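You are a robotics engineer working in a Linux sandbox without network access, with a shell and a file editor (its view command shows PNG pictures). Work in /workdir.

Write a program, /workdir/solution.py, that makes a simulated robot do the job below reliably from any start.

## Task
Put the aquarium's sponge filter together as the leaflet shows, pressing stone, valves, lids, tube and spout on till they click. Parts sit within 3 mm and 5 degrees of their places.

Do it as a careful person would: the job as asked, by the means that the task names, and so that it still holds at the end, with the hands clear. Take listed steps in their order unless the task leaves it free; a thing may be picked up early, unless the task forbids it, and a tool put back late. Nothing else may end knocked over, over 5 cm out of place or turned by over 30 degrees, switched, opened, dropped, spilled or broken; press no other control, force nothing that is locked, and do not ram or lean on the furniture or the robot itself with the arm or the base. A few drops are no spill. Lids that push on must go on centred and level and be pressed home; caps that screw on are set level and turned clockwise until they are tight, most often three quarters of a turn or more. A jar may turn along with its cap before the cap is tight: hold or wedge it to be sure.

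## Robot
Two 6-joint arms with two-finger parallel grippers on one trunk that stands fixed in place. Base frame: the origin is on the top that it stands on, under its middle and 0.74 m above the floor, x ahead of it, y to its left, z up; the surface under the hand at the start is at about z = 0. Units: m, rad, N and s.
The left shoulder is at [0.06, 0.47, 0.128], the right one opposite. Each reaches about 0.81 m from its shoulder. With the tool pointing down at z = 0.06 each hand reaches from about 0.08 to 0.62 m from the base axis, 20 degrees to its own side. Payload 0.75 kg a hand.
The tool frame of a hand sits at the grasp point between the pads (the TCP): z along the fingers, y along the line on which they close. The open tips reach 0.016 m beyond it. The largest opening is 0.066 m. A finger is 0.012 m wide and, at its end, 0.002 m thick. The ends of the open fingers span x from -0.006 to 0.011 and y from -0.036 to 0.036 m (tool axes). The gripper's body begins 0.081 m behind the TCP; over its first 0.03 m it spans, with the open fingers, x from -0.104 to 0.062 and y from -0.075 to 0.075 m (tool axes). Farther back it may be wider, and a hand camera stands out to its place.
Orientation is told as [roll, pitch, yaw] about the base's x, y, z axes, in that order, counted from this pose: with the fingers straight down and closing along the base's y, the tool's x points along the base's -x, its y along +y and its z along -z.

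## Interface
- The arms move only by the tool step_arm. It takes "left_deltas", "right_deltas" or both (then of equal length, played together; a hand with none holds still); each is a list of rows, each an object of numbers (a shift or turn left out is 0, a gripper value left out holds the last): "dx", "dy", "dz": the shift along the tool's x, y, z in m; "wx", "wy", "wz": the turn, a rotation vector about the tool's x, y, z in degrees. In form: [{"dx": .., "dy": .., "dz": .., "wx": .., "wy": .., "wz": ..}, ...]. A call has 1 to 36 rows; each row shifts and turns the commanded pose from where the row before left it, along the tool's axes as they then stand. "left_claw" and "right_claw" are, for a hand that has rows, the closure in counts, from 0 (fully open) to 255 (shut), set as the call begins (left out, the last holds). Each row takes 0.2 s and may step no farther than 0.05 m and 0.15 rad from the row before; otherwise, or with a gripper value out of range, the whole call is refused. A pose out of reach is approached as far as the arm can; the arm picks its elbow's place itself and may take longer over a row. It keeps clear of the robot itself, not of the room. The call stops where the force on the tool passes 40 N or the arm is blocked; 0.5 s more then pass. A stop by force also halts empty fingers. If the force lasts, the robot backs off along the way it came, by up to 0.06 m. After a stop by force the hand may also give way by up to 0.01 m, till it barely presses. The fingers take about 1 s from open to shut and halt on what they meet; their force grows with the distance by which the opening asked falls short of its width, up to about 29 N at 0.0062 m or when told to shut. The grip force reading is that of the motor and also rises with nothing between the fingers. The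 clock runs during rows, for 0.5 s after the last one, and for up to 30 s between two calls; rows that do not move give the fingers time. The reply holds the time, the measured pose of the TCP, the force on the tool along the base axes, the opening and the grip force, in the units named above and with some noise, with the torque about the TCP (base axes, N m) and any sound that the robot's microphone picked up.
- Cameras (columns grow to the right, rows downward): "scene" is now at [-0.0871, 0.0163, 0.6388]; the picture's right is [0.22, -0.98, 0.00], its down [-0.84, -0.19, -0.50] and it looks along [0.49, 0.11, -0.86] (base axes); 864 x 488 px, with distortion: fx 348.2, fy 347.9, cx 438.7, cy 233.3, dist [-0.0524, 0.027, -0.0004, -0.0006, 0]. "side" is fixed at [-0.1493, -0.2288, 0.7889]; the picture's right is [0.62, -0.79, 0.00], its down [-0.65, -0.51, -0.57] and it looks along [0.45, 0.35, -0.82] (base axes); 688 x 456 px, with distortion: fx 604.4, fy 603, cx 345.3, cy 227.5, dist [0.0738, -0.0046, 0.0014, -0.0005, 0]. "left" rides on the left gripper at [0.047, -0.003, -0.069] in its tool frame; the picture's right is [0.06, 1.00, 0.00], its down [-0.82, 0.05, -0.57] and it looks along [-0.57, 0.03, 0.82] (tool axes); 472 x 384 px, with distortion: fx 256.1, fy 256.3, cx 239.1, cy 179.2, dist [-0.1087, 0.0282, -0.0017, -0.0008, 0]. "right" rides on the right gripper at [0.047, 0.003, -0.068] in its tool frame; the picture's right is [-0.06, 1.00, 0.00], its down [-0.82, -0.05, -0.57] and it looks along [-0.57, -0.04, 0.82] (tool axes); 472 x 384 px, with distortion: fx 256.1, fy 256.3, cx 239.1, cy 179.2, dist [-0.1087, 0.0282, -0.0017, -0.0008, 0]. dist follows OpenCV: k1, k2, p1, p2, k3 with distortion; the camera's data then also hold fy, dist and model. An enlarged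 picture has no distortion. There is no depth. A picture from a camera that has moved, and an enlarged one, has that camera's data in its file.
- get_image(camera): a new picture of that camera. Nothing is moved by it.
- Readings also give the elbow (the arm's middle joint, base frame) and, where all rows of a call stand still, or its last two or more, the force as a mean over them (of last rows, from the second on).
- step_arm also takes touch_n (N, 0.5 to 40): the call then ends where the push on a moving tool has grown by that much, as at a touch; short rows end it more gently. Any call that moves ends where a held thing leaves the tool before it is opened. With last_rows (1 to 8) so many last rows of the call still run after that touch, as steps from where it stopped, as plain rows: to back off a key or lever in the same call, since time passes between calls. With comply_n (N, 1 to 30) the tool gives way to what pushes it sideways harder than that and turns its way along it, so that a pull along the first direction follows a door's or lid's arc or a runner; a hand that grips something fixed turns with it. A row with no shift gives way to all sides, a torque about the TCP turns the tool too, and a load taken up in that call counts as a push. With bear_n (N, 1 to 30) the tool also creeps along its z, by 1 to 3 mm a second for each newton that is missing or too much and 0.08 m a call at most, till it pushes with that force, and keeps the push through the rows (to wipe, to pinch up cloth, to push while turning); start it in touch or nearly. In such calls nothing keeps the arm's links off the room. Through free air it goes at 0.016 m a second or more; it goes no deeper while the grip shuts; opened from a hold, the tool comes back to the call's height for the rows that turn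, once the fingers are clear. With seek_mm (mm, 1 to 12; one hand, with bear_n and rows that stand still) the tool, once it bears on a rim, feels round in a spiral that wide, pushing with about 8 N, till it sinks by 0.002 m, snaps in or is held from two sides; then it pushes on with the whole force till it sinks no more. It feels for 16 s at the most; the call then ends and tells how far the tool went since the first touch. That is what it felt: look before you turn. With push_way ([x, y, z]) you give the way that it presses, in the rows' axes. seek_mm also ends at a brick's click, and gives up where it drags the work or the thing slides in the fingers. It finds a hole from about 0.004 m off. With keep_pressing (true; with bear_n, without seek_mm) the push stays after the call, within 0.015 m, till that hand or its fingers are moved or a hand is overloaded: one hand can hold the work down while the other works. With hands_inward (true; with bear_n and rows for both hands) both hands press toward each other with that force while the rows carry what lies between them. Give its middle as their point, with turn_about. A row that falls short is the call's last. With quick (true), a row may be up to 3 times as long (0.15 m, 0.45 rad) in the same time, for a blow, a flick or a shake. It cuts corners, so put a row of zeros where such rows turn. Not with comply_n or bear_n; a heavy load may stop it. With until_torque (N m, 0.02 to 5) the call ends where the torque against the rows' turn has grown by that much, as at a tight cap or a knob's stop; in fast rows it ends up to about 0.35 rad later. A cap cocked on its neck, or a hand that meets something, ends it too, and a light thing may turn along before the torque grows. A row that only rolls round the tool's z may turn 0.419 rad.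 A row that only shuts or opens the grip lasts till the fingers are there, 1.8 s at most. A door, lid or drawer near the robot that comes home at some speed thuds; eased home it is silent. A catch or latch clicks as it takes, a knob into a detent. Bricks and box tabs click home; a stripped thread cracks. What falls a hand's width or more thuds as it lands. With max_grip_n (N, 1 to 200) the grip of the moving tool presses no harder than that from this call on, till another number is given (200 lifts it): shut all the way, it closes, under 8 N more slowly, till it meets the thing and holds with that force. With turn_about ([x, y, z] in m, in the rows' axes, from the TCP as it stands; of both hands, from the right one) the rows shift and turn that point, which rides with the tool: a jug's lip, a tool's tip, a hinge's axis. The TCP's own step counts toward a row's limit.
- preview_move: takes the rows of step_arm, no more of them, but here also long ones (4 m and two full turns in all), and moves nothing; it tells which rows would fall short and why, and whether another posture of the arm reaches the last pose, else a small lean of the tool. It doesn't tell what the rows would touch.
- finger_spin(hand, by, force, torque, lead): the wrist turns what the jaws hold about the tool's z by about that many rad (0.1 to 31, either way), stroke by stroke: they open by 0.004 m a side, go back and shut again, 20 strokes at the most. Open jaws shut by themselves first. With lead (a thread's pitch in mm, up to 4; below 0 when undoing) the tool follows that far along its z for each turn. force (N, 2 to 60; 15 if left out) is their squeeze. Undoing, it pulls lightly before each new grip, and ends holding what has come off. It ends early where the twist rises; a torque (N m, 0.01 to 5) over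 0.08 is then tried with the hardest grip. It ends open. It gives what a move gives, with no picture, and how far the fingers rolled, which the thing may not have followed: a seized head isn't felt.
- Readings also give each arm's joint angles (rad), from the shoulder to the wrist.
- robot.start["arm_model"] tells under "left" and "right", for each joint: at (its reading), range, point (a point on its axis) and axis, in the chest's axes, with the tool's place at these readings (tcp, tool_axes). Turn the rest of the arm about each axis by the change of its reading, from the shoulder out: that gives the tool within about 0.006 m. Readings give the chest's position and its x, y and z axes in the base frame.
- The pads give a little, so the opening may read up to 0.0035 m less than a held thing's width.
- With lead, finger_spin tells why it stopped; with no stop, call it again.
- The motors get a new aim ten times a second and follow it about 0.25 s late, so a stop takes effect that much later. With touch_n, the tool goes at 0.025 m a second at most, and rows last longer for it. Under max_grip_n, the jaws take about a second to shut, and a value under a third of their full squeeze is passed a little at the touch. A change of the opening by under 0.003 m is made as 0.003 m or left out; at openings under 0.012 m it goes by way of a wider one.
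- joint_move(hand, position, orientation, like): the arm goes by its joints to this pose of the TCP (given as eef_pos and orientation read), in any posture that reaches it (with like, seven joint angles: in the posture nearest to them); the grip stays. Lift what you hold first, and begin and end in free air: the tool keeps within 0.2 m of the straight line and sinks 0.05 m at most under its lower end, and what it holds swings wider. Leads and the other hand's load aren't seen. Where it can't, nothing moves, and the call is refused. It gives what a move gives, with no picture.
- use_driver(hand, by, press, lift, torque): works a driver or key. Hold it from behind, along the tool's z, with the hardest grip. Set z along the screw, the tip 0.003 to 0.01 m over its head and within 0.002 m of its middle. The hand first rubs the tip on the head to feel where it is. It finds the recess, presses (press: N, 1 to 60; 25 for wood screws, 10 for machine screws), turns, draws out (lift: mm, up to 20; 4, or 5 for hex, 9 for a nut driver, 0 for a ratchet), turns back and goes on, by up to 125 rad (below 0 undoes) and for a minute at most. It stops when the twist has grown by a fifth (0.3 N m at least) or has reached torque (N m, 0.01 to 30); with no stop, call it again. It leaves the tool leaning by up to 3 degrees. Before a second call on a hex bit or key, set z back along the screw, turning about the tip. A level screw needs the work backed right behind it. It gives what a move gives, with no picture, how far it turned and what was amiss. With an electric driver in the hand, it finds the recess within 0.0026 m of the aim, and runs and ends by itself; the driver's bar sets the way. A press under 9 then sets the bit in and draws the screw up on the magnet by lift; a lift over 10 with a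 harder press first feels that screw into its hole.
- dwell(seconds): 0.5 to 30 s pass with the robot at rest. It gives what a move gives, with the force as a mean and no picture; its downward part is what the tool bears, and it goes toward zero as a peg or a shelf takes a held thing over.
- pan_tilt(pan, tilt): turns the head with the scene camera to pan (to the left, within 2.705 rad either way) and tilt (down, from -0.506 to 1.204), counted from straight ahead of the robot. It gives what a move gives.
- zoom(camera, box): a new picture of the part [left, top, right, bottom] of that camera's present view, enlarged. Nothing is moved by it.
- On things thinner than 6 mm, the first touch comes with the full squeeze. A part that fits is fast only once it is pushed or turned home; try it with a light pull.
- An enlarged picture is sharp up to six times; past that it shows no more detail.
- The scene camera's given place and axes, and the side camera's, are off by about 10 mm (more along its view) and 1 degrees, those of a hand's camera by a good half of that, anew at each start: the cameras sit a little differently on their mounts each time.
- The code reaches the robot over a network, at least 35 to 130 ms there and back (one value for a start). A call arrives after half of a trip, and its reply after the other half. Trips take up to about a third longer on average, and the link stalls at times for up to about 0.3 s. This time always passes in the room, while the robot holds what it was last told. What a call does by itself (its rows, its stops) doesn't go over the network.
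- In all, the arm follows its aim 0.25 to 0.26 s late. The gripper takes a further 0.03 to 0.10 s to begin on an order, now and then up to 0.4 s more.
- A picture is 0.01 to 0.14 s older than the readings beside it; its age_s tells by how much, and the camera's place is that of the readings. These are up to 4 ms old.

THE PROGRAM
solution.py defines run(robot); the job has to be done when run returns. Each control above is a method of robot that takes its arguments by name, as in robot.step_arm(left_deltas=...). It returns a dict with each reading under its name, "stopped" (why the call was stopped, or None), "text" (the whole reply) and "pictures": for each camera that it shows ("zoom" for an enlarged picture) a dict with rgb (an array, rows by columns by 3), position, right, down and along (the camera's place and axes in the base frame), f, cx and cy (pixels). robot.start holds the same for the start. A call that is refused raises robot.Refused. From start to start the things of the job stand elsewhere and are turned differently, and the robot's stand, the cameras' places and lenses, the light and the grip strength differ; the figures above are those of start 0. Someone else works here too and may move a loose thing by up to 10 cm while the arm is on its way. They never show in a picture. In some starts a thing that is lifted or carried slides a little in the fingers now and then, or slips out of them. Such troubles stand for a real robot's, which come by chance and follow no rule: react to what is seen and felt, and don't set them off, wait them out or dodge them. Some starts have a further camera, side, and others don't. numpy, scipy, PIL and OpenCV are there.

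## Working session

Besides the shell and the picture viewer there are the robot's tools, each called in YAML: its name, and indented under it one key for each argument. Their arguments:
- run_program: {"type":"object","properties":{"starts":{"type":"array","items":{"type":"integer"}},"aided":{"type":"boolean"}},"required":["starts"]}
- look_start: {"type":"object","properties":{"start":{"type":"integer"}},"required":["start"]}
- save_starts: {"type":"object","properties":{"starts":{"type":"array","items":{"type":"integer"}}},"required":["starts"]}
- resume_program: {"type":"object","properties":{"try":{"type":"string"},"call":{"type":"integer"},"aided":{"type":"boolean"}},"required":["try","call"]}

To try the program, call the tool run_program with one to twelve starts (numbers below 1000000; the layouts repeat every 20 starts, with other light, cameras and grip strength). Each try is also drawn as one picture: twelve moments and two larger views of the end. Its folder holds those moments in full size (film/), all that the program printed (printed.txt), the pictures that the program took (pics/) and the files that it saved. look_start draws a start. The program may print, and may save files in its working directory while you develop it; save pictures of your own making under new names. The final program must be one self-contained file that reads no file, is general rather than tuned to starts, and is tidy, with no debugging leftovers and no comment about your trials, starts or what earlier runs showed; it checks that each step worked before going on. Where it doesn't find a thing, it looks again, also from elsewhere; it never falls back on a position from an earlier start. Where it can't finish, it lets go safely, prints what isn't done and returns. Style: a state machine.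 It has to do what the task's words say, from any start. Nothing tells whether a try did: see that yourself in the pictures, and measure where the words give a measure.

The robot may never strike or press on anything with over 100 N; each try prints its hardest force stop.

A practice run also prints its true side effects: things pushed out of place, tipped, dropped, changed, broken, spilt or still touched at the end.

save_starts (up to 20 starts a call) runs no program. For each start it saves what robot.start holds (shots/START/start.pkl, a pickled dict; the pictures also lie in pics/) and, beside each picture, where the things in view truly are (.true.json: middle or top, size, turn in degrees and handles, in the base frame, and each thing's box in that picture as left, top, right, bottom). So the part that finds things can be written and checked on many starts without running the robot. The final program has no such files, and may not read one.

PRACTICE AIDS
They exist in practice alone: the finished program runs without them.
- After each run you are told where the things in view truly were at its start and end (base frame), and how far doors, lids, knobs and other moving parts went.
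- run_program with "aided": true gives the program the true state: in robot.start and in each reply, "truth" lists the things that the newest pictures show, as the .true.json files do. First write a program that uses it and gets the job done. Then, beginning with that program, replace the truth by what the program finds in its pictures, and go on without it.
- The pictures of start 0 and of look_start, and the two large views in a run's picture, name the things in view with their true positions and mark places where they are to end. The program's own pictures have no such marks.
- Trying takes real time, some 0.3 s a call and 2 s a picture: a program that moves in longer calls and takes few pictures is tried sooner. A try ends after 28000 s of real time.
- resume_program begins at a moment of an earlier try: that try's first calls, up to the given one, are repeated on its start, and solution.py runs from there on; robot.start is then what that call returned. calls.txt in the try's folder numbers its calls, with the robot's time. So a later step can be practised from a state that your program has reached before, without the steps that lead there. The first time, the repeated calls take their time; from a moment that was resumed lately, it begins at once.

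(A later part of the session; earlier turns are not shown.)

```bash
cd /workdir; cat src/55_hand.py src/60_terrain.py src/62_finder.py
```

```text
# ---------------------------------------------------------------------------
# The cameras, and the hands in the chart's coordinates
# ---------------------------------------------------------------------------

class Lens:
    """Takes enlarged pictures of given points with one of the robot's cameras."""

    def __init__(self, robot, name):
        self.robot, self.name = robot, name
        data = robot.start["pictures"][name]
        self.size = np.array(data["rgb"].shape[1::-1])
        self.focal, self.centre = data["f"], np.array([data["cx"], data["cy"]])
        self.bulge = data.get("dist", (0.0, 0.0))[:2]

    def frame_up(self, camera, points, margin):
        """The box of the camera's view that holds the points, with a margin in metres."""
        local = carry(inverse(camera), points)
        depth = np.maximum(local[:, 2:], 0.02)
        flat = np.clip(local[:, :2] / depth, -1.3, 1.3)
        square = (flat ** 2).sum(axis=1, keepdims=True)
        pixels = self.centre + self.focal * flat * (1 + self.bulge[0] * square + self.bulge[1] * square ** 2)
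        low = np.clip((pixels - self.focal * margin / depth).min(axis=0), 0, self.size)
        high = np.clip((pixels + self.focal * margin / depth).max(axis=0), 0, self.size)
        half = self.size * max(((high - low) / self.size).max(), 1 / 6) / 2
        middle = np.clip((low + high) / 2, half, self.size - half)
        return np.r_[middle - half, middle + half]

    def zoom(self, box):
        return self.robot.zoom(camera=self.name, box=[int(round(edge)) for edge in box])["pictures"]["zoom"]

    def shoot(self, box, source):
        return Picture(self.zoom(box), source)

    def panorama(self, count, source):
        """The whole view, pieced together from so many enlarged pictures a side."""
        span = self.size / count * 1.12
        corners = np.array(list(itertools.product(*np.linspace(0, self.size - span, count).T)))
        return Picture(stitch([self.zoom([*corner, *corner + span]) for corner in corners]), source)


def stitch(tiles):
    """One picture's data from those of several that were taken from the same pose."""
    focal = np.median([tile["f"] for tile in tiles])
    boxes = np.array([(np.array([(0, 0), tile["rgb"].shape[1::-1]]) - (tile["cx"], tile["cy"])) * focal / tile["f"]
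                      for tile in tiles])
    low, high = boxes[:, 0].min(axis=0), boxes[:, 1].max(axis=0)
    size = (high - low).astype(int)
    rgb = np.full((size[1], size[0], 3), np.median(tiles[0]["rgb"], axis=(0, 1)), np.uint8)
    for tile, box in zip(tiles, boxes):
        placing = np.c_[np.eye(2) * focal / tile["f"], box[0] - low]
        cv2.warpAffine(np.ascontiguousarray(tile["rgb"]), placing, size, rgb, borderMode=cv2.BORDER_TRANSPARENT)
    return dict(tiles[0], rgb=rgb, f=focal, cx=-low[0], cy=-low[1])


class Head:
    """The scene camera. Its true pose is the given one plus a drift in its own axes."""

    def __init__(self, robot, chart):
        self.robot, self.chart, self.lens = robot, chart, Lens(robot, "scene")
        self.drift = Drift(chart, scatter((9, 9, 14), 1.0))
        self.given = np.eye(4)

    @property
    def camera(self):
        return self.given @ nudged(np.eye(4), self.drift.twist)

    def sensitivity(self, point):
        return self.chart.columns(self.drift, lever(point - self.given[:3, 3]) @ both(self.given[:3, :3]))

    def own_blockers(self):
        return []

    def overlook(self, pan, tilt):
        self.robot.pan_tilt(pan=pan, tilt=tilt)
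        picture = self.lens.panorama(3, self)
        self.given, picture.pose = picture.pose, picture.pose @ inverse(self.given) @ self.camera
        return picture


class Hand(Arm):
    """An arm with its camera. Its true pose is its reading plus three drifts: errors of the
    joints' zeros, a twist that turns with the waist, and one that belongs to the present posture."""

    MIDDLE_POSTURE = np.array([0.0, 0.1, 1.7, 0.0, 1.35, 0.0])

    def __init__(self, robot, side, chart):
        super().__init__(robot, side)
        self.chart, self.lens = chart, Lens(robot, side)
        self.given_mount = inverse(self.reading) @ Picture(robot.start["pictures"][side]).pose
        self.mount = self.given_mount
        self.zeros = Drift(chart, np.diag((np.array([1, 1.2, 1.2, 3.5, 2, 3.5]) * DEG) ** 2))
        self.steady, self.local = Drift(chart, scatter(7, 1.5)), Drift(chart, scatter(1.6, 0.5))
        self.middle_shifts = self.kinematics.forward(self.MIDDLE_POSTURE)[1] * np.c_[[1, 1, 1, 0, 0, 0]]
        self.last_look = self.reading

    def drift_effects(self, joints):
        """How the joints' zeros, and how the other two drifts, move the tool in this posture."""
        waist = both(turn(self.kinematics.axes[0] * joints[0]))
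        return self.kinematics.forward(joints)[1] - waist @ self.middle_shifts, waist

    def drift(self, joints):
        by_zeros, waist = self.drift_effects(joints)
        return by_zeros @ self.zeros.twist + waist @ (self.steady.twist + self.local.twist)

    def pose_at(self, joints):
        return nudged(self.kinematics.forward(joints)[0], self.drift(joints))

    @property
    def pose(self):
        return nudged(self.reading, self.drift(self.joints))

    @property
    def yaw(self):
        return yaw_of(self.pose @ frame(axes=TOOL_DOWN))

    @property
    def camera(self):
        return self.pose @ self.mount

    def sensitivity(self, point):
        by_zeros, waist = (lever(point - self.pose[:3, 3]) @ part for part in self.drift_effects(self.joints))
        columns = self.chart.columns
        return columns(self.zeros, by_zeros) + columns(self.steady, waist) + columns(self.local, waist)

    def own_blockers(self):
        return [(finger_shape(self.gap), self.pose, 0.8 * MM)]

    def calibrate(self):
        """Find how the camera really sits on the hand, from the open fingers' edges."""
        fingers = finger_shape(self.gap)
        fingers.hulls = []
        picture = self.lens.shoot(self.lens.frame_up(self.given_mount, fingers.points, 10 * MM), self)
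        picture.pose = self.given_mount
        trials = [frame(picture.eye * (1 - scale)) for scale in (0.86, 0.93, 1.0, 1.07, 1.14)]
        fits = [refine(fingers, guess, np.eye(4), scatter(5, 0.5), picture, (), (2, 1.5, 1, 0.7, 0.5, 0.3, 0.2))
                for guess in slide(fingers, trials, picture, (), 18 * MM, 5)]
        best = max(fits, key=lambda fit: fit.merit, default=None)
        if best is None or best.support < 0.7:
            return False
        self.mount = inverse(best.pose) @ self.given_mount
        return True

    def look(self, points, margin):
        """An enlarged picture of the points."""
        return self.place(self.lens.shoot(self.lens.frame_up(self.camera, points, margin), self))

    def overlook(self):
        return self.place(self.lens.panorama(2, self))

    def place(self, picture):
        """Give the picture its pose. The farther the hand has gone, the less its last drift holds."""
        change = twist_between(self.last_look, self.reading)
        keep = np.exp(-np.linalg.norm(change / [0.3, 0.3, 0.3, 1.0, 1.0, 6.0]))
        self.chart.forget(self.local, self.local.spread, keep)
        self.local.twist = keep * self.local.twist
        self.last_look = self.reading
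        picture.pose = self.camera
        return picture

    def solve(self, pose, near=None):
        """Joint angles that truly give the pose, in the same posture; or None."""
        joints = self.joints if near is None else near
        for _ in range(3):
            if joints is not None:
                joints = self.kinematics.solve(nudged(pose, -self.drift(joints)), joints)
        return joints

    def posture(self, pose, stretch=0.98):
        """Workable joint angles that truly give the pose; or None."""
        joints = self.kinematics.guess(pose)
        for _ in range(2):
            if joints is not None:
                joints = self.kinematics.posture(nudged(pose, -self.drift(joints)), stretch)
        return joints

    def leanings(self, pose, pivot):
        """The pose, leant ever farther about the pivot so that it takes less reach."""
        outward = unit((pivot - self.kinematics.pivots[0]) * (1, 1, 0))
        return (swung(pose, turn(lean * np.cross(outward, UP)), pivot) for lean in np.arange(0, 42, 3) * DEG)

    def first_posture(self, poses):
        return next((joints for joints in (self.posture(pose, 0.985) for pose in poses) if joints is not None), None)

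    def leaning_posture(self, pose, pivot):
        """Joint angles for the pose, leant about the pivot as far as the reach demands."""
        return self.first_posture(self.leanings(pose, pivot))

    def settle(self, pose, point=(0, 0, 0), sideways=0.6, upward=1.2, short=0.0):
        """Bring a point of the tool to its place in the pose, within so many millimetres;
        or to where a dip of the shoulder by `short` will take it there."""
        give = np.r_[np.array([sideways, sideways, upward]) * MM, np.array([0.9, 0.9, 1.2]) * DEG]
        joints = self.solve(pose)
        if joints is None:
            return False
        return self.trim(joints - self.shoulder_dip(joints, short), np.asarray(point, float), give)


# ---------------------------------------------------------------------------
# Room for the hand
# ---------------------------------------------------------------------------

@functools.cache
def gripper_points(gap):
    """Points on the lower side of the fingers, the camera and the body (tool frame)."""
    def sheet(xs, ys, z, pitch):
        grids = [np.linspace(low, high, int((high - low) / pitch) + 2) for low, high in (xs, ys)]
        return [(x, y, z) for x, y in itertools.product(*grids)]

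    points, half = [], gap / MM / 2
    levels = np.arange(16, -81, -6)
    outline = [np.interp(-levels, (-16, 8, 40, 65), sizes) for sizes in
               ((-2, -10, -22, -24), (10, 14, 22, 26), (0, 2, 4, 4), (2, 13, 30, 42))]
    for z, back, front, inner, outer in zip(levels, *outline):
        finger = np.array(sheet((back, front), (half + inner, half + outer), z, 8))
        points += [*finger, *finger * (1, -1, 1)]
    points += sheet((28, 68), (-24, 24), -55, 8) + sheet((-104, 62), (-75, 75), -81, 8)
    for z in range(-95, -140, -14):
        points += [point for point in sheet((-104, 68), (-75, 75), z, 8)
                   if point[0] in (-104, 68) or abs(point[1]) == 75]
    return np.array(points) * MM


class Terrain:
    """A map of how high things stand on the table; loose parts may have been moved by `roam`."""

    CELL = 2 * MM
    ORIGIN = np.array([-0.15, -0.75])
    CELLS = (750, 450)
    MARGINS = np.array([0, 2, 4, 6, 10, 14, 20]) * MM

    def __init__(self, things, roam=0.0):
        self.things = things
        self.heights = np.zeros(self.CELLS, np.float32)
        ring = np.array([(np.cos(angle), np.sin(angle), 0) for angle in np.arange(12) * np.pi / 6])
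        lumps = [0.055 * ring + 0.03 * UP, 0.03 * ring + 0.6 * UP]   # the robot's own mast
        lumps += [0.065 * ring + (0.06, y, 0.19) for y in (-0.47, 0.47)]   # and its shoulders
        lumps += [carry(thing.pose, lump) for thing in things for lump in thing.kind.shape.lumps]
        lumps += [(roam + thing.kind.radius) * ring + (*thing.middle[:2], thing.corners[:, 2].max())
                  for thing in things if roam and thing.kind.hold and not thing.carrier]
        for lump in sorted(lumps, key=lambda lump: lump[:, 2].max()):
            cv2.fillConvexPoly(self.heights, cv2.convexHull(self.cells(lump)), float(lump[:, 2].max()))
        self._grown = {}

    def cells(self, points):
        cells = np.round((np.asarray(points)[..., :2] - self.ORIGIN) / self.CELL).astype(np.int32)
        return np.clip(cells, 0, np.array(self.CELLS[::-1], np.int32) - 1)

    def height(self, points, margin):
        """The highest top within the margin of each point."""
        size = 2 * int(round(margin / self.CELL)) + 1
        if size not in self._grown:
            self._grown[size] = cv2.dilate(self.heights, cv2.getStructuringElement(cv2.MORPH_ELLIPSE, (size, size)))
        cells = self.cells(points)
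        return self._grown[size][cells[..., 1], cells[..., 0]]

    def floor(self, points):
        """The level of what things at these points stand on."""
        inside = np.zeros(len(points), bool)
        for tray in self.things:
            if tray.kind is TRAY:
                inside |= np.abs(carry(inverse(tray.pose), points)[:, :2]).max(axis=1) < 0.097
        return inside * TRAY_FLOOR

    def clearance(self, points):
        """How far each point keeps from everything, on its way straight down to where it is."""
        clear, free = np.full(len(points), -self.CELL), np.ones(len(points), bool)
        for margin in self.MARGINS:
            tops = self.height(points, margin)
            free &= points[:, 2] >= tops + np.where(tops > 0, margin / 2, 0)
            clear[free] = margin
        return clear

    def lift_needed(self, points, margin):
        """By how much the points have to rise to pass over everything by the margin."""
        return (self.height(points, margin) + margin - points[..., 2]).max()


# ---------------------------------------------------------------------------
# Finding things in a wide picture of the table
# ---------------------------------------------------------------------------

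class Finder:
    """Checks the chart against a picture, and searches it for what the chart lacks."""

    PITCH = 70 * MM
    LOOSE = scatter((12, 12, 0.5), (0.3, 0.3, 8))

    def __init__(self, chart, picture):
        self.chart, self.picture = chart, picture

    def update(self, things):
        for thing in things:
            if thing.known and self.chart.exposure(thing, self.picture) > 0.6:
                thing.placed = self.chart.observe(thing, self.picture, scatter((2, 2, 0.2), (0.2, 0.2, 2)))
        for thing in things:
            if not thing.known:
                self.find(thing)

    def unexplained(self):
        """A mask of the pixels that no charted thing accounts for."""
        mask = np.ones(self.picture.size[::-1], np.uint8)
        solids = [(thing.kind.shape, thing.pose, 0) for thing in self.chart.known]
        for shape, pose, _ in solids + self.picture.source.own_blockers():
            for lump in shape.lumps:
                pixels = self.picture.project(carry(pose, lump))[0]
                cv2.fillConvexPoly(mask, cv2.convexHull(pixels.round().astype(np.int32)), 0)
        return cv2.erode(mask, np.ones((3, 3), np.uint8))

    def spots(self, kind):
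        """Places in view about which such a thing may stand."""
        ahead = np.arange(*((0.36, 0.65) if kind is LEAFLET else (0.03, 0.60)), self.PITCH)
        spots = np.array(list(itertools.product(ahead, np.arange(-0.42, 0.65, self.PITCH), [0.0])))
        return spots[self.picture.contains(self.picture.project(spots + kind.middle[2] * UP)[0])]

    def matches(self, kind, shape, stances):
        """(score, pose) wherever the shape's edges and paints match what is still unexplained."""
        picture = self.picture
        shrink = max(2, round(kind.grain * picture.focal / (1.2 * picture.eye[2])))
        free = self.unexplained()[::shrink, ::shrink]
        edges, paints = picture.edge_maps(shrink), picture.paint_maps()[:, ::shrink, ::shrink]
        maps = np.where(free, edges, 0.3), np.where(free, paints, 0.5)
        painted = paints[[np.bincount(np.r_[shape.paints, PALE]).argmax()]] * free
        for spot in self.spots(kind):
            pixel, depth = picture.project(spot + kind.middle[2] * UP)
            cell = shrink * depth / picture.focal
            radius = int(0.62 * self.PITCH / cell) + 1
            area = shift_scores(painted, np.array([0]), pixel[None] / shrink, radius).sum() * cell ** 2
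            if area < 0.2 * min(kind.radius, self.PITCH) ** 2 and kind is not LEAFLET:
                continue
            for pose in (frame(spot) @ stance for stance in stances):
                middle = carry(pose, kind.middle)
                for score, shift in best_shifts(shape, pose, picture, (), maps, shrink, radius, 2):
                    moved = picture.on_level(picture.project(middle)[0] + shift, middle[2])
                    yield score, frame(moved - middle) @ pose

    def grounded(self, kind, pose, terrain):
        """The pose moved along the line of sight till it rests on the table or a tray; or None
        where that place is taken."""
        middle = carry(pose, kind.middle)
        level = terrain.floor(middle[None])[0]
        height = level + middle[2] - carry(pose, kind.corners)[:, 2].min() + kind.corners[:, 2].min()
        place = self.picture.on_level(self.picture.project(middle)[0], height)
        taken = terrain.height(place, 0.3 * kind.radius) > 15 * MM or (level > 0 and kind is TRAY)
        return None if taken and (kind is not TRAY or level > 0) else frame(place - middle) @ pose

    def find(self, thing):
        kind, picture, chart = thing.kind, self.picture, self.chart
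        picture.pose = picture.source.camera
        shape, terrain, guesses, fits = chart.outfit(thing), Terrain(chart.known), [], []
        for _, pose in sorted(self.matches(kind, shape, kind.stances()), key=lambda match: -match[0])[:400]:
            pose = self.grounded(kind, pose, terrain) if len(guesses) < 8 else None
            if pose is not None and all(kind.distance(pose, other) > 5 * kind.grain for other in guesses):
                guesses.append(pose)
        for pose in guesses:
            thing.put(pose, self.LOOSE)
            if chart.exposure(thing, picture) > 0.5:
                fits.append(refine(shape, pose, pose, chart.expectation(thing, picture)[1], picture,
                                   chart.blockers(thing, picture), np.geomspace(kind.grain / MM, 0.4, 6)))
        self.fits = fits
        fits = [fit for fit in fits if fit.credible and fit.support > 0.52 and fit.tint > 0.5]
        fit = max(fits, key=lambda fit: fit.merit, default=None)
        pose = fit and self.grounded(kind, upright(fit.pose[:3, 3], yaw_of(fit.pose)), terrain)
        if pose is not None:
            thing.put(pose, self.LOOSE)
        thing.placed = pose is not None and chart.observe(thing, picture)
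```

```bash
cd /workdir; cat src/65_plan.py src/70_worker.py
```

```text
# ---------------------------------------------------------------------------
# Choosing grips
# ---------------------------------------------------------------------------

PINCH = np.array([3.0, 0.0, 10.0]) * MM   # where the pads meet a thing, tool frame
YAWS = np.arange(-180, 180, 15) * DEG


class Grip:
    """A way to hold a standing thing: the hand's heading, its lean, and how good that is."""

    def __init__(self, hand, kind, yaw, pitch=0.0, score=0.0):
        self.hand, self.kind, self.yaw, self.pitch, self.score = hand, kind, yaw, pitch, score

    def tool(self, pose):
        axes = turn(self.yaw * UP) @ turn((0, -self.pitch, 0)) @ TOOL_DOWN
        return frame(carry(pose, (0, 0, self.kind.hold - PINCH[2])), axes) @ frame(-PINCH)


def rate(grip, pose, terrain, gap, rise):
    """Score the grip on a thing in this pose; None where it lacks reach or room."""
    tool = grip.tool(pose)
    room = terrain.clearance(carry(tool, gripper_points(round(gap, 3)))) / MM
    joints = grip.hand.posture(tool) if room.min() >= 0 else None
    if joints is None or grip.hand.posture(raised(tool, rise)) is None:
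        return None
    crowding = (1 - room / 20) ** 4
    arm = grip.hand.kinematics
    stretched = 40 * max(0, np.linalg.norm(arm.wrist(raised(tool, 0.05))) / arm.span - 0.92)
    rolled = max(0, abs(joints[5]) - 2.6) * 5 + 0.15 * abs(joints[5])
    grip.score = -(10 * crowding.max() + 0.15 * crowding.sum() + stretched + rolled + 3 * abs(grip.pitch))
    grip.score -= 5 * hidden_share(grip.kind, pose, carry(tool, grip.hand.mount[:3, 3]), terrain.things)
    grip.score -= 3 * sum(np.linalg.norm(twist_between(tool, mishap) / (0.12, 0.12, 1, 2, 2, 0.5)) < 1
                          for mishap in grip.hand.mishaps)
    return grip


def hidden_share(kind, pose, eye, things):
    """How much of the ground round a thing's near side other things hide from the eye."""
    toward = unit((eye - pose[:3, 3]) * (1, 1, 0))
    ring = [turn(angle * UP) @ toward * (kind.radius + 3 * MM) for angle in np.linspace(-1.5, 1.5, 9)]
    near = [(thing.kind.shape, thing.pose, 0.0) for thing in things
            if thing.kind is not FOOT and np.linalg.norm(thing.middle[:2] - eye[:2]) < 0.1]
    return blocked(near, eye, pose[:3, 3] + ring + 15 * MM * UP).mean()


def grips(hand, kind, pose, terrain, gap, rise, yaws=YAWS, pitch=0.0):
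    """All workable grips, the best first."""
    rated = (rate(Grip(hand, kind, yaw, pitch), pose, terrain, gap, rise) for yaw in yaws)
    return sorted(filter(None, rated), key=lambda grip: -grip.score)


def opening(kind, room):
    return min(kind.width + room, Arm.WIDEST)


def headings(kind, pose):
    """The headings from which the hand may take a thing; one that has to point has two."""
    if kind.facing is None:
        return YAWS
    return yaw_of(pose) + kind.facing * DEG + np.array([0, np.pi])


class Plan:
    """A part, the grip that takes it, and the grip that leaves it: on its seat, or on a spot
    from which it can be taken again."""

    def __init__(self, part, take, leave, spot=None):
        self.part, self.take, self.leave, self.spot = part, take, leave, spot
        self.score = take.score + leave.score


class Planner:
    """Finds the best way to bring one loose part to its seat."""

    def __init__(self, hands, things, part, step, seat):
        self.hands, self.part, self.kind = hands, part, part.kind
        self.terrain = Terrain([thing for thing in things if thing is not part])
        gap, rise = opening(self.kind, 10 * MM), step.depth + 12 * MM
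        self.seat = seat
        self.seatings = {hand: grips(hand, self.kind, seat, self.terrain, gap, rise, headings(self.kind, seat))
                         for hand in hands}

    def takes(self, hand, pose, yaws, pitch=0.0):
        return grips(hand, self.kind, pose, self.terrain, opening(self.kind, 22 * MM), 20 * MM, yaws, pitch)

    def seat_with(self, take, pose):
        """The best plan that seats the part, taken so from this pose; or None."""
        plans = [Plan(self.part, take, seating) for seating in self.seatings[take.hand] if not take.pitch]
        if self.kind.facing is not None:
            heading = take.yaw - yaw_of(pose)
            plans = [plan for plan in plans if np.cos(plan.leave.yaw - yaw_of(self.seat) - heading) > 0]
            for plan in plans:
                plan.score -= 1.0 - np.cos(heading - self.kind.facing * DEG)
        return best(plans)

    def direct(self, pose):
        """The best plan that seats the part from this pose in one go, or None."""
        return best(self.seat_with(take, pose) for hand in self.hands if self.seatings[hand]
                    for take in self.takes(hand, pose, headings(self.kind, pose))[:2])

    def spots(self, giver):
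        """Level, open places that the giver and a hand that can seat the part both reach."""
        takers = [hand for hand in self.hands if self.seatings[hand]] or [giver]
        ground = np.array(list(itertools.product(np.arange(0.10, 0.42, 0.01), np.arange(-0.3, 0.45, 0.01), [0.0])))
        cost = np.zeros(len(ground))
        for hands in ([giver], takers):
            reach = np.min([np.linalg.norm((ground - hand.kinematics.pivots[0])[:, :2], axis=1) for hand in hands], 0)
            cost += np.maximum(0, reach - 0.5) * 60 + np.maximum(0, 0.25 - reach) * 60
        for margin, level, penalty in ((10 * MM, 0, 100), (20 * MM, 0, 1), (50 * MM, 30 * MM, 1),
                                       (80 * MM, 90 * MM, 1.5), (110 * MM, 120 * MM, 0.5)):
            cost += penalty * (self.terrain.height(ground, margin + self.kind.radius) > level)
        cost += 3 * np.linalg.norm(ground - self.seat[:3, 3], axis=1)
        cost += 60 * np.maximum(0, 0.19 - np.linalg.norm(ground, axis=1))
        cost += 100 * (self.terrain.floor(ground) > 0)
        chosen = []
        for index in np.argsort(cost)[:200]:
            if cost[index] < 100 and all(np.linalg.norm(ground[index] - other) > 0.025 for other in chosen):
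                chosen.append(ground[index])
        return chosen[:10]

    def stand_with(self, take, pose, for_good=False):
        """The best plan that sets the part, taken so, down where a direct plan can take it; or None."""
        plans = []
        for spot in self.spots(take.hand):
            leaves = grips(take.hand, self.kind, frame(spot), self.terrain, opening(self.kind, 14 * MM),
                           20 * MM, YAWS[::2], take.pitch)
            for leave in leaves[:1 if self.kind.facing is None else 3]:
                stand = upright(spot, yaw_of(pose) + leave.yaw - take.yaw)
                onward = None if for_good else self.direct(stand)
                if onward or for_good:
                    plans.append(Plan(self.part, take, leave, stand))
                    plans[-1].score += onward.score - onward.leave.score if onward else 0
        return best(plans)

    def relay(self):
        """The best plan that moves the part to where a direct plan can take it, or None."""
        pose, plan = self.part.pose, None
        for pitch, giver in itertools.product(np.array([0, 15, 25, 35]) * DEG, self.hands):
            for take in self.takes(giver, pose, headings(self.kind, pose), pitch)[:1]:
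                if not plan or plan.score < take.score - 2:
                    plan = best([plan, self.stand_with(take, pose)])
        return plan


def best(plans):
    return max(filter(None, plans), key=lambda plan: plan.score, default=None)


# ---------------------------------------------------------------------------
# What one hand does: fetch, carry, set down, thread on and press home
# ---------------------------------------------------------------------------

class Setback(Exception):
    """A move did not go as planned."""


class Search:
    """Where a hole may lie, given the taps that missed it."""

    PITCH = 0.2 * MM

    def __init__(self, play):
        line = np.arange(-25, 26) * self.PITCH
        self.spots, self.play = np.stack(np.meshgrid(line, line), axis=-1), play
        self.odds = (1 + (self.spots ** 2).sum(axis=-1) / (1.5 * MM) ** 2) ** -3.0

    def missed(self, spot):
        self.odds *= 1 - 0.85 * np.exp(-(np.linalg.norm(self.spots - spot, axis=-1) / self.play) ** 3)

    def best(self):
        chance = cv2.GaussianBlur(self.odds, (0, 0), 0.7 * self.play / self.PITCH)
        return self.spots[np.unravel_index(chance.argmax(), chance.shape)]


class Worker(Hand):
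    SLIP = scatter((2, 0.3, 4), (1, 6, 6))       # how a thing may shift between the pads
    NUDGE = scatter((4, 4, 0.3), (0.2, 0.2, 4))  # and how on the table
    TIP = np.array([4.0, 0.0, 16.0]) * MM
    VANTAGE = 0.19                               # a height of the TCP that clears every loose thing

    def __init__(self, robot, side, chart):
        super().__init__(robot, side, chart)
        self.load = None
        self.origin = None   # where the load stood, and the grip that took it
        self.heading = 0.0
        self.parked = False
        self.mishaps = []   # poses in which the present step went wrong

    @property
    def hold(self):
        """The present grip on the load, and the load's pose."""
        return Grip(self, self.load.kind, self.yaw, self.origin[1].pitch), self.load.pose

    # -- moving and looking

    def go(self, path, rest=1):
        if not self.follow(path, rest):
            raise Setback(f"the {self.side} arm was stopped: {self.stopped}")

    def shift(self, pose, stride=0.01):
        """Go straight to a pose nearby, leaning the hand if the reach demands it."""
        joints = self.leaning_posture(pose, carry(pose, self.TIP))
        if joints is None:
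            raise Setback(f"a pose is out of the {self.side} arm's reach")
        joints[5] = self.joints[5] + wrap(joints[5] - self.joints[5])
        self.go(self.line(self.joints, joints, stride))

    def travel(self, goal, roam=0.1):
        """Go up, over and down to the pose, clear of everything in the chart."""
        others = [thing for thing in self.chart.known if thing is not self.load]
        charted = Terrain(others)
        cautions = (Terrain(others, roam), 12 * MM), (charted, 20 * MM), (charted, 10 * MM), (charted, 4 * MM)
        points, start = gripper_points(round(self.gap, 3)), self.pose
        if self.load:
            points = np.vstack([points, carry(self.load.relative, self.load.kind.corners)])
        end = self.leaning_posture(goal, goal[:3, 3])
        heights = np.arange(max(start[2, 3], goal[2, 3]), 0.42, 0.01)
        for (terrain, margin), height in itertools.product(cautions, heights):
            ends = [raised(pose, height - pose[2, 3]) for pose in (start, goal)]
            up, over = (self.leaning_posture(pose, pose[:3, 3]) for pose in ends)
            if up is None or over is None or end is None:
                continue
            crossing = [up] + self.line(up, over, 0.03)
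            if max(terrain.lift_needed(carry(self.pose_at(joints), points), margin) for joints in crossing) <= 0:
                self.parked = False
                return self.go(self.line(self.joints, up, 0.02) + crossing[1:] + self.line(over, end, 0.02), 2)
        raise Setback(f"the {self.side} arm finds no free way")

    def park(self):
        if not self.parked:
            place, yaw = ((0.26, 0.66, 0.28), 35 * DEG) if self.side == "left" else ((0.33, -0.52, 0.28), 0.0)
            self.travel(upright(place, yaw) @ frame(axes=TOOL_DOWN))
            self.parked = True

    def vantage(self, tool):
        """A pose back along the fingers from the given one, high enough to clear every loose thing."""
        joints = self.first_posture(pose @ frame((0, 0, (self.VANTAGE - pose[2, 3]) / pose[2, 2]))
                                    for pose in self.leanings(tool, tool[:3, 3]))
        if joints is None:
            raise Setback(f"a pose is out of the {self.side} arm's reach")
        return self.pose_at(joints)

    def sight(self, thing, margin=6 * MM, slack=None):
        return self.chart.observe(thing, self.look(thing.corners, margin), slack)

    def spread(self, gap):
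        self.call([{}] * 3, gap=gap)

    def check_load(self, jolt=0.02):
        """Make sure that the thing is still in the fingers, and see how it sits there."""
        kind = self.load.kind
        if not kind.fills(self.gap):
            raise Setback(f"the {kind.name} is no longer in the fingers")
        to_origin = lever(self.load.relative[:3, 3] - PINCH)
        slip = to_origin @ self.SLIP @ to_origin.T
        self.chart.loosen(self.load, slip * jolt ** 2)
        return self.sight(self.load, 10 * MM, slip)

    # -- taking and leaving

    def pick(self, part, grip):
        kind = part.kind
        above = kind.height - kind.hold + self.TIP[2] + 6 * MM
        self.travel(self.vantage(grip.tool(part.pose)))
        self.spread(opening(kind, 22 * MM))
        self.find(part, 50 * MM)
        self.travel(raised(grip.tool(part.pose), above), roam=0)
        self.find(part, 15 * MM)
        self.settle(raised(grip.tool(part.pose), above), sideways=1.5, upward=4)
        self.shift(grip.tool(part.pose), 0.012)
        self.find(part)
        self.settle(grip.tool(part.pose), PINCH, sideways=1.0, upward=0.8)
        self.call([{}] * 5, gap=0.0, max_grip_n=3 if kind.soft else 200)
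        if not kind.fills(self.gap):
            raise Setback(f"the fingers missed the {kind.name}")
        stand, held = part.pose, inverse(self.pose) @ part.pose
        held = swung(held, shortest_turn(held[:3, 2], unit(held[:3, 2] * (1, 0, 1))), PINCH)
        held[1, 3] -= carry(held, (0, 0, kind.hold - PINCH[2]))[1]
        part.put(held, scatter((1.0, 0.3, 1.0), (0.7, 1.0, 2)), self)
        self.load, self.origin = part, (stand, grip)
        self.shift(raised(self.pose, 24 * MM), 0.008)
        self.check_load()

    def find(self, thing, margin=8 * MM):
        if not self.sight(thing, margin, self.NUDGE):
            raise Setback(f"the {thing.kind.name} is not where it was")

    def holding(self, place, height=0.0, offset=(0, 0)):
        """The tool's pose that holds the load so high over a place."""
        back = inverse(self.load.relative)
        if self.load.kind.facing is None:
            yaw = wrap(self.heading - yaw_of(place @ back @ frame(axes=TOOL_DOWN)))
            return place @ upright((*offset, height), yaw) @ back
        return place @ frame((*offset, height)) @ back

    def sink(self, place, point, lowest):
        """Lower a point of the tool straight down till it rests, or is as low as `lowest`."""
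        stalls = 0
        while stalls < 2 and not self.stopped:
            before = carry(self.pose, point)[2]
            if before < lowest:
                break
            stride = np.clip((before - lowest - 12 * MM) / 2, 3 * MM, 8 * MM)
            self.bear(self.level_with(place, point, stride), 0.5)
            stalls = stalls + 1 if before - carry(self.pose, point)[2] < 0.25 * stride else 0

    def level_with(self, pose, point, lower=0.0):
        """Joint angles for the pose, moved up or down to the point's present height, or lower."""
        joints = self.solve(raised(pose, carry(self.pose, point)[2] - carry(pose, point)[2] - lower))
        if joints is None:
            raise Setback(f"a pose is out of the {self.side} arm's reach")
        return joints

    def let_go(self, carrier=None):
        """Stop pushing, open the fingers and rise clear of the thing."""
        part, kind = self.load, self.load.kind
        self.bear(self.joints, 0, rows=3)
        pose = part.pose
        self.spread(opening(kind, 10 * MM))
        self.load = None
        if carrier:
            part.put(inverse(carrier.pose) @ pose, scatter(1.5, 1.5), carrier)
        else:
            part.put(upright(pose[:3, 3], yaw_of(pose)), scatter((4, 4, 2), (0.2, 0.2, 4)))
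        top = Terrain(self.chart.known).height(part.middle, 4 * MM)
        self.shift(raised(self.pose, top + 12 * MM - carry(self.pose, self.TIP)[2]))

    def withdraw(self):
        """Rise straight up from wherever the hand is, and write off a load that is gone."""
        self.call([{}] * 2)
        if self.load and not self.load.kind.fills(self.gap):
            self.load.carrier, self.load.placed, self.load = None, False, None
        if not self.load and self.gap < 20 * MM:
            self.spread(self.gap + 10 * MM)
        self.shift(raised(self.pose, max(0.0, self.VANTAGE - self.pose[2, 3])), 0.012)

    def set_down(self, spot, grip):
        part, self.heading = self.load, grip.yaw
        self.travel(self.holding(spot, 20 * MM))
        self.check_load()
        self.settle(self.holding(spot, 10 * MM), part.relative[:3, 3], 2.0, 3.0)
        self.sink(self.holding(spot), part.relative[:3, 3], spot[2, 3] - 15 * MM)
        self.let_go()
        pose = part.pose
        part.put(upright((*pose[:2, 3], spot[2, 3]), yaw_of(pose)), scatter((4, 4, 0.4), (0.2, 0.2, 4)))
        self.find(part, 15 * MM)

    # -- fitting

    def regard(self, step, foot, margin=5 * MM, jolt=0.02):
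        """Look at the seat and at the load."""
        seen = self.sight(foot, margin, self.NUDGE)
        if step.host:
            seen = self.sight(step.host.part, margin + 5 * MM) or seen
        if not seen:
            raise Setback("the foot is not where it was")
        self.check_load(jolt)

    def offset(self, step, foot):
        """Where the load's underside is, from its seat."""
        return carry(inverse(step.place(foot)), self.load.pose[:3, 3])

    def approach(self, step, foot, grip):
        self.heading = grip.yaw
        top = max(thing.corners[:, 2].max() for thing in self.chart.known if thing.root is foot)
        self.travel(self.holding(step.place(foot), max(step.depth + 20 * MM, top + 12 * MM - step.seat[2, 3])))
        self.regard(step, foot, 15 * MM)
        self.shift(self.holding(step.place(foot), step.depth + 6 * MM))
        self.regard(step, foot)
        if step.depth > step.travel + 3 * MM:
            self.settle(self.holding(step.place(foot), step.depth + 4 * MM), self.load.relative[:3, 3], 0.8, 2.0)
            self.shift(self.holding(step.place(foot), step.travel + 5 * MM), 0.004)
            self.regard(step, foot)

    def thread(self, step, foot):
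        """Tap the load down about its seat till it goes in."""
        search, rim, short = Search(step.play), step.travel, 3.5 * MM
        for _ in range(16):
            goal = self.holding(step.place(foot), rim, search.best())
            self.settle(goal, self.load.relative[:3, 3], 0.6 * step.play / MM, 0.9, short)
            if self.tap(step, foot, goal, short + 2 * MM):
                return
            self.regard(step, foot, jolt=0.12)
            spot = self.offset(step, foot)
            if spot[2] < step.travel - 3.5 * MM:
                return
            search.missed(spot[:2])
            rim = max(step.travel, spot[2])
            self.jog(self.shoulder_dip(self.joints, -5 * MM), loaded=True)
        raise Setback(f"the {step.kind.name} does not go onto its seat")

    def tap(self, step, foot, goal, dip):
        """Lower the load till it rests on the rim (False) or is well past it (True)."""
        clicks = self.clicks
        self.jog(self.shoulder_dip(self.joints, dip), loaded=True)
        self.sink(goal, self.load.relative[:3, 3], step.place(foot)[2, 3] + step.travel - 4.5 * MM)
        if self.stopped:
            raise Setback(f"the {self.side} arm was stopped: {self.stopped}")
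        return self.clicks > clicks or self.offset(step, foot)[2] < step.travel - 4.5 * MM

    def press(self, pose, point, lowest, forces):
        """Press ever harder, till it clicks or the point gives way to below `lowest`."""
        clicks = self.clicks
        self.sink(pose, point, lowest)
        for force in forces:
            if self.clicks > clicks or self.stopped or carry(self.pose, point)[2] < lowest:
                break
            self.bear(self.level_with(pose, point), force)

    def press_load(self, step, foot):
        place = step.place(foot)
        pose = self.holding(place, 0.0, self.offset(step, foot)[:2])
        self.press(pose, self.load.relative[:3, 3], place[2, 3] - 7 * MM, step.forces)

    def press_ledge(self, step):
        """Press a part that sits on its seat home with the fingertips."""
        part, kind = step.part, step.kind
        axes = turn(self.heading * UP) @ TOOL_DOWN
        pose = frame(carry(part.pose, (0, 0, kind.ledge)), axes) @ frame(-self.TIP)
        self.settle(raised(pose, kind.height - kind.ledge + 8 * MM), self.TIP, 1.0, 2.0)
        self.shift(raised(pose, 4 * MM))
        self.settle(raised(pose, 4 * MM), self.TIP, 0.7, 1.0)
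        self.call([{}] * 5, gap=kind.straddle, max_grip_n=3)
        self.press(pose, self.TIP, step.seat[2, 3] + kind.ledge - 8 * MM, step.forces)
        self.bear(self.joints, 0, rows=3)
        if kind.ledge < kind.height - 3 * MM:
            self.spread(self.gap + 10 * MM)
        self.shift(raised(pose, kind.height - kind.ledge + 8 * MM))
        self.spread(opening(kind, 10 * MM))
```

```bash
cd /workdir; cat src/90_job.py; cat dev/trace.py dev/logw.py dev/aid.py dev/build.py dev/bench.py
```

```text
# ---------------------------------------------------------------------------
# The job, as a state machine: each state returns the next
# ---------------------------------------------------------------------------

class Job:
    SETBACKS = 14
    LOOKOUTS = (("left", 0.28, 0.36, -80), ("right", 0.28, -0.22, 80),
                ("left", 0.24, 0.10, 80), ("right", 0.24, -0.02, -80))   # hand, x, y, heading

    def __init__(self, robot):
        self.chart, self.refusal = Chart(), robot.Refused
        self.head = Head(robot, self.chart)
        self.hands = [Worker(robot, side, self.chart) for side in ("left", "right")]
        self.steps = leaflet()
        self.foot = Thing(self.chart, FOOT)
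        for kind in [LEAFLET, TRAY, TRAY] + sorted((step.kind for step in self.steps), key=lambda kind: -kind.radius):
            Thing(self.chart, kind)
        self.plan = self.hand = None
        self.clicks = self.setbacks = self.pushes = 0
        self.regrip = False
        self.written_off = set()   # scenery that was searched for in vain

    @property
    def step(self):
        return next((step for step in self.steps if not step.done), None)

    @property
    def loose(self):
        return [thing for thing in self.chart.things if not thing.carrier]

    @property
    def missing(self):
        return {thing for thing in self.loose if not thing.known}

    def planner(self, part):
        return Planner(self.hands, self.chart.known, part, self.step, self.step.place(self.foot))

    def run(self):
        state = self.prepare
        while state:
            try:
                state = state()
            except (Setback, self.refusal) as setback:
                print("Setback:", setback)
                self.setbacks += 1
                spare = self.SETBACKS - self.setbacks
                state = self.recover if spare > 0 else self.give_up if spare > -3 else self.report

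    def prepare(self):
        """Clear the head's view, and learn how the cameras sit on the hands."""
        for hand in self.hands:
            calibrated = hand.calibrate()
            hand.park()
            if not calibrated:
                hand.calibrate()
        return self.survey

    def survey(self):
        """Chart the table from the head."""
        for hand in self.hands:
            hand.park()
        Finder(self.chart, self.head.overlook(0.3, 1.0)).update(self.loose)
        return self.search if self.missing - self.written_off else self.choose

    def search(self):
        """Look with the hands, from other sides, for what the head did not find."""
        for side, x, y, heading in self.LOOKOUTS:
            hand = self.hands[side == "right"]
            if not hand.load and self.missing:
                hand.travel(upright((x, y, 0.28), heading * DEG) @ frame(axes=TOOL_DOWN))
                hand.spread(hand.WIDEST)
                Finder(self.chart, hand.overlook()).update(self.loose)
                hand.park()
        self.written_off = {thing for thing in self.missing if not thing.kind.hold and thing is not self.foot}
        return self.choose

    def choose(self):
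        """Plan the next step."""
        step = self.step
        if step is None:
            return self.report
        if not self.foot.known:
            raise Setback("the foot is nowhere to be seen")
        if self.hand and self.hand.load:
            planner, hold = self.planner(self.hand.load), self.hand.hold
            self.plan = (not self.regrip and planner.seat_with(*hold)) or planner.stand_with(*hold)
        else:
            planners = [self.planner(part) for part in self.loose if part.known and part.kind is step.kind]
            self.plan = (best(planner.direct(planner.part.pose) for planner in planners)
                         or best(planner.relay() for planner in planners))
        if not self.plan:
            raise Setback(f"no way is seen to bring the {step.kind.name}")
        self.hand = self.plan.take.hand
        return self.fetch

    def fetch(self):
        for hand in self.hands:
            if hand is not self.hand:
                hand.park()
        if not self.hand.load:
            self.hand.pick(self.plan.part, self.plan.take)
            self.regrip = False
        return self.thread if self.plan.spot is None else self.relay

    def relay(self):
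        self.hand.set_down(self.plan.spot, self.plan.leave)
        return self.survey

    def thread(self):
        self.hand.approach(self.step, self.foot, self.plan.leave)
        self.clicks, self.pushes, self.regrip = self.hand.clicks, 0, True
        self.hand.thread(self.step, self.foot)
        self.step.part = self.hand.load
        return self.press

    def press(self):
        if self.hand.clicks == self.clicks:
            self.hand.press_load(self.step, self.foot)
        return self.release

    def release(self):
        self.hand.let_go(self.foot)
        return self.check

    def check(self):
        """See whether the part is home: by its click, or else by where it sits."""
        step, hand, part = self.step, self.hand, self.step.part
        clicked = hand.clicks > self.clicks
        part.put(step.seated(part), scatter((1, 1, 1.5), (1, 1, 3)), self.foot)
        hand.sight(self.foot, 5 * MM, hand.NUDGE)
        seen = hand.sight(part, 12 * MM, scatter((1, 1, 6), 2))
        height = part.relative[2, 3] - step.seat[2, 3] if seen else np.inf
        if not clicked and (step.clicks or height > 2.5 * MM) and seen and self.pushes < 2:
            return self.push
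        if not clicked and height > 0.4 * step.travel:
            part.carrier, part.placed, step.part = None, False, None
            raise Setback(f"the {step.kind.name} is not on its seat")
        part.put(step.seated(part), scatter(0.5, (0.4, 0.4, 2)), self.foot)
        step.done, hand.mishaps = True, []
        return self.survey

    def push(self):
        self.pushes += 1
        self.hand.press_ledge(self.step)
        return self.check

    def recover(self):
        """After a setback, get clear and look at everything anew."""
        if self.hand and self.hand.load and self.hand.load is self.step.part:
            return self.release
        for hand in self.hands:
            if not hand.parked:
                hand.mishaps.append(hand.pose)
                hand.withdraw()
        return self.survey

    def give_up(self):
        """Stand what is still held on a free spot, and get clear."""
        for hand in self.hands:
            if not hand.parked:
                hand.withdraw()
            if hand.load:
                plan = self.planner(hand.load).stand_with(*hand.hold, for_good=True)
                hand.set_down(*((plan.spot, plan.leave) if plan else hand.origin))
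            hand.park()
        return self.report

    def report(self):
        for step in self.steps:
            if not step.done:
                print("Not done:", step.kind.name)


def run(robot):
    Job(robot).run()
import sys, traceback
TR=[]
def tr(*a): TR.append(' '.join(str(x) for x in a))
def now(): 
    return next((r['t'] for n,k,r in reversed(ROBOT.log) if 't' in r),0)
def ncall(): return sum(1 for n,k,r in ROBOT.log[1:] if r)
def truth_of(kind,near):
    c=[t for t in (ROBOT.truth or []) if NAMES.get(t['name']) is kind]
    return min(c,key=lambda t:np.linalg.norm(np.array(t['centre'][:2])-near[:2])) if c else None
def tstr(kind,near):
    t=truth_of(kind,near); return t and f"T({t['centre'][0]*1e3:.0f},{t['centre'][1]*1e3:.0f},b{t['foot_top_z'][0]*1e3:.0f},tilt{t['tilt']},yaw{t['yaw']:.0f})"
_obs=Chart.observe
def observe(self,thing,picture,slack=None):
    m=Chart.match; fits=[]
    def spy(s,t,p):
        prior=t.pose; f=m(s,t,p); fits.append((f,twist_between(prior,f.pose))); return f
    Chart.match=spy
    try: ok=_obs(self,thing,picture,slack)
    finally: Chart.match=m
    n=sum(1 for e in ROBOT.log if e[0]=='obs')
    for f,d in fits: tr(f'     obs{n} {thing.kind.name:14s} n={f.count:3d} sup={f.support:.2f} tint={f.tint:.2f} sur={f.surprise:4.1f} d={tw(d)} ok={ok}')
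    src=picture.source
    ROBOT.mark('obs',kind=thing.kind.name,pose=fits[-1][0].pose,post=thing.pose,camera=picture.pose,gap=getattr(src,'gap',None),mount=getattr(src,'mount',None),held=thing.carrier is src,ok=ok,support=fits[-1][0].support,state=STATE[0],step=JOB.steps.index(JOB.step) if JOB.step else -1,side=getattr(src,'side','scene'),others=[(t.kind.name,t.pose) for t in self.things if t.known and t is not thing])
    return ok
Chart.observe=observe
STATE=['']
def wrap_state(name):
    f=getattr(Job,name)
    def g(self):
        STATE[0]=name; tr(f'== {name} {self.step.kind.name if self.step else ""} t={now():.0f} call={ncall()}'); r=f(self)
        if name=='choose' and self.plan and self.step:
            p=self.plan; tr(f'   plan {p.take.hand.side} take {p.take.yaw/DEG:.0f}/{p.take.pitch/DEG:.0f} ({p.take.score:.1f}) leave {p.leave.yaw/DEG:.0f} ({p.leave.score:.1f}) spot {None if p.spot is None else p.spot[:3,3]/MM}')
        return r
    setattr(Job,name,g)
def where(h,tag):
    st=JOB.step; s=''
    if h.load and st and JOB.plan and JOB.plan.spot is None:
        r=inverse(st.place(JOB.foot))@h.load.pose; s=f"at {r[:3,3]/MM} tilt {tilt_of(r)/DEG:.1f} {tstr(h.load.kind,h.load.pose[:3,3])}"
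    else: s=f'tip {carry(h.pose,h.TIP)/MM}'
    snd=[l for l in h.reply['text'].split('\n') if 'heard' in l]
    tr(f"   {tag} {s} F {h.force} gap {h.gap/MM:.1f} {snd or ''} {h.stopped or ''}")
def wrap_worker(name,show=lambda a,k:''):
    f=getattr(Worker,name)
    def g(self,*a,**k):
        c=ncall(); r=f(self,*a,**k); where(self,f'{name}{show(a,k)} -> {r} ({ncall()-c})'); return r
    setattr(Worker,name,g)
wrap_worker('settle'); wrap_worker('tap'); wrap_worker('bear',lambda a,k:f'({a[1]})'); wrap_worker('travel'); wrap_worker('spread'); wrap_worker('regard'); wrap_worker('pick')
_note=Arm.note
def note(self,reply):
    _note(self,reply)
    snd=[l for l in reply['text'].split('\n') if 'heard' in l]
    if (snd or reply['stopped']) and 'ROBOT' in globals(): tr('   !!',self.side,snd,reply['stopped'])
Arm.note=note
_drive=Arm.drive
def drive(self,aims,rest=1,loaded=False,**o):
    q0,l0=self.joints.copy(),self.lead.copy(); r=_drive(self,aims,rest,loaded,**o)
    ROBOT.mark('drive',side=self.side,q0=q0,lead0=l0,aim=np.array(aims[-1]),n=len(aims),q1=self.joints.copy(),loaded=loaded,by=sys._getframe(1).f_code.co_name); return r
Arm.drive=drive
def cal(h,tag,part):
    pics=[h.look(JOB.foot.corners,5*MM),h.look(part.corners,10*MM)]
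    ROBOT.mark('cal',tag=tag,step=JOB.steps.index(JOB.step),foot=JOB.foot.pose,part=part.pose,camera=h.camera,mount=h.mount,gap=h.gap,side=h.side,truth=ROBOT.truth,seated=[(i,s.part.pose) for i,s in enumerate(JOB.steps) if s.done])
_let_go=Worker.let_go
def let_go(self,carrier=None):
    part=self.load
    if carrier and CAL: self.bear(self.joints,0,rows=3); cal(self,'held',part)
    _let_go(self,carrier)
    if carrier and CAL: cal(self,'free',part)
Worker.let_go=let_go
CAL=False
_print=print
def print(*a): tr('PRINT',*a); _print(*a)
_find=Finder.find
def find(self,thing):
    _find(self,thing); fs=sorted(self.fits,key=lambda f:-f.merit)
    tr(f'   find {thing.kind.name} {thing.known} {thing.pose[:3,3]/MM} {yaw_of(thing.pose)/DEG:.0f}',' '.join(f'{f.support:.2f}/{f.tint:.2f}' for f in fs[:3]),tstr(thing.kind,thing.pose[:3,3]))
Finder.find=find
Log.watch=staticmethod(lambda *a:None)
def main(robot):
    global ROBOT,JOB
    ROBOT=robot
    for n in STATES: wrap_state(n)
    JOB=Job(robot)
    try: JOB.run()
    except Exception: tr(traceback.format_exc()); _print(traceback.format_exc()[-600:])
    finally:
        open('trace.txt','w').write('\n'.join(TR)+'\n')
STATES='prepare survey search choose fetch relay thread press release check push recover give_up report'.split()
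import pickle, time
np.set_printoptions(precision=2,suppress=True,linewidth=170)
class Log:
    def __init__(s,robot):
        s.r=robot; s.start=robot.start; s.log=[('start',{},s.slim(robot.start))]; s.Refused=robot.Refused; s.truth=robot.start.get('truth')
    def slim(s,r):
        r=dict(r)
        if 'pictures' in r: r['pictures']={c:{k:v for k,v in p.items() if k!='rgb'} for c,p in r['pictures'].items()}
        return r
    def __getattr__(s,n):
        def f(**k):
            r=getattr(s.r,n)(**k); s.log.append((n,k,s.slim(r))); s.truth=r.get('truth'); s.watch(s.truth,r.get('t')); return r
        return f
    def mark(s,name,**k): s.log.append((name,k,{}))
    def save(s): pickle.dump(s.log,open('log.pkl','wb'))
def run(robot):
    robot=Log(robot)
    try: main(robot)
    finally: robot.save()
NAMES={'weighted filter foot':FOOT,'air stone':STONE,'air valve':AIR_VALVE,'check valve':CHECK_VALVE,'ceramic block':CERAMIC,'strainer lid':LID,'black coarse sponge':BLACK_SPONGE,'blue fine sponge':BLUE_SPONGE,'lift tube':TUBE,'outlet spout':SPOUT,'rinsing tray':TRAY,'small parts tray':TRAY,'filter leaflet':LEAFLET}
def true_pose(t):
    k=NAMES[t['name']]; F=upright((t['centre'][0],t['centre'][1],t['foot_top_z'][0]),t['yaw']*DEG)
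    if k is LEAFLET: return F@upright((0,-0.0965,0),np.pi/2)
    return F@frame((0,{SPOUT:0.0085,AIR_VALVE:0.0025}.get(k,0),0))
def things_from_truth(chart,truth,noise=0.0):
    out=[]; rng=np.random.default_rng(0)
    for t in truth:
        if t['name'] in NAMES:
            th=Thing(chart,NAMES[t['name']]); P=true_pose(t); P[:2,3]+=rng.normal(size=2)*noise
            th.put(P,scatter((6,6,0.4),(0.2,0.2,4))); out.append(th)
    return out
def tw(v): return '['+' '.join(f'{x:5.1f}' for x in np.r_[v[:3]/MM,v[3:]/DEG])+']'
import glob,sys,os
"build.py [upto] [extra files]: concatenates src into solution.py"
upto=sys.argv[1]; s=''
for f in sorted(glob.glob('/workdir/src/*.py')):
    if os.path.basename(f)[:2]<=upto: s+=open(f).read()
for f in sys.argv[2:]: s+='\n\n'+open(f).read()
open('/workdir/solution.py','w').write(s)
"bench.py MODE N: recovery rate of the local search from perturbed priors, old against new"
from obsview import *
import time
def old(shape,prior,spread,picture,blockers,kind):
    middle=carry(prior,kind.middle); sight=middle-picture.eye
    along,sideways=unit(sight),np.array(across(unit(sight)))
    at=(lever(middle-prior[:3,3])@spread@lever(middle-prior[:3,3]).T)[:3,:3]
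    reach=3*np.sqrt(np.linalg.eigvalsh(sideways@at@sideways.T)[-1]); depth=np.sqrt(along@at@along)
    depths=(0,-1.4*depth,1.4*depth) if depth>0.02*np.linalg.norm(sight) else (0,)
    spin=np.sqrt(prior[:3,2]@spread[3:,3:]@prior[:3,2]); pitch=min(2.5*MM/kind.radius,kind.period/3)
    turns=int(min(2*spin,kind.period/2)/pitch) if pitch else 0
    trials=[frame(s*along)@prior@upright((0,0,0),i*pitch) for s in depths for i in range(-turns,turns+1)]
    guesses=[prior]+slide(shape,trials,picture,blockers,reach+2*MM,min(2*len(trials),5))
    rough=[refine(shape,g,prior,spread,picture,blockers,(1.6,1.0,0.5)) for g in guesses]
    return refine(shape,max(rough,key=lambda f:f.merit).pose,prior,spread,picture,blockers,(0.4,0.25,0.2))
mode,N=sys.argv[1],int(sys.argv[2]); rng=np.random.default_rng(1)
O=[o for r in ('17_44','17_46','17_47','17_48') for o in observations(r) if o['ok'] and o['side']!='scene' and o['support']>0.62]
if mode=='first': O=[o for o in O if o['state']=='fetch' and not o['held'] and o['camera'][2,3]>0.22]
if mode=='slip': O=[o for o in O if o['held']]
res={'old':[],'new':[]}
for i in rng.permutation(len(O))[:N]:
    o=O[i]; k=KINDS[o['kind']]; p=pic_of(o); true=o['pose']; tool=o['camera']@inverse(o['mount']); shape=k.shape
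    bl=fingers_of(o)+[(KINDS[n].shape,P,0.5*MM) for n,P in o['others'] if np.linalg.norm(P[:3,3]-true[:3,3])<0.1]
    if mode=='first': A=lever(true[:3,3]-tool[:3,3]); spread=A@scatter(7,2.5)@A.T+scatter((4,4,0.3),(0.2,0.2,4))
    else:
        A=lever(true[:3,3]-carry(tool,PINCH))@both(tool[:3,:3]); spread=A@scatter((3,0.3,6),(1,8,10))@A.T
        if k.soft:
            y=true[:3,:3].T@tool[:3,1]; shape=Squashed(shape,np.eye(3)-np.interp(o['gap']/k.width,(0.67,0.98),(0.4,0))*np.outer(y,y))
    prior=nudged(true,np.linalg.cholesky(spread)@rng.normal(size=6)); line=f"{o['kind']:14s} {o['support']:.2f}"; bad=False
    for name,f in (('old',lambda:old(shape,prior,spread,p,bl,k)),('new',lambda:locate(shape,prior,spread,p,bl))):
        if name=='old' and len(sys.argv)>3: continue
        t=time.time(); fit=f(); e=max(np.linalg.norm(carry(fit.pose,(0,0,z))-carry(true,(0,0,z))) for z in (0,k.height))/MM
        ok=fit.support>o['support']-0.05; res[name].append((ok,time.time()-t,fit.credible and not ok)); line+=f" | {name} {fit.support:.2f} err {e:.1f}"; bad|=(not ok and name=='new')
    if bad: print(line)
for n,r in res.items():
    if r: print(n,'found',sum(x[0] for x in r),'of',len(r),'wrong but credible',sum(x[2] for x in r),'time',round(np.mean([x[1] for x in r]),2))
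```

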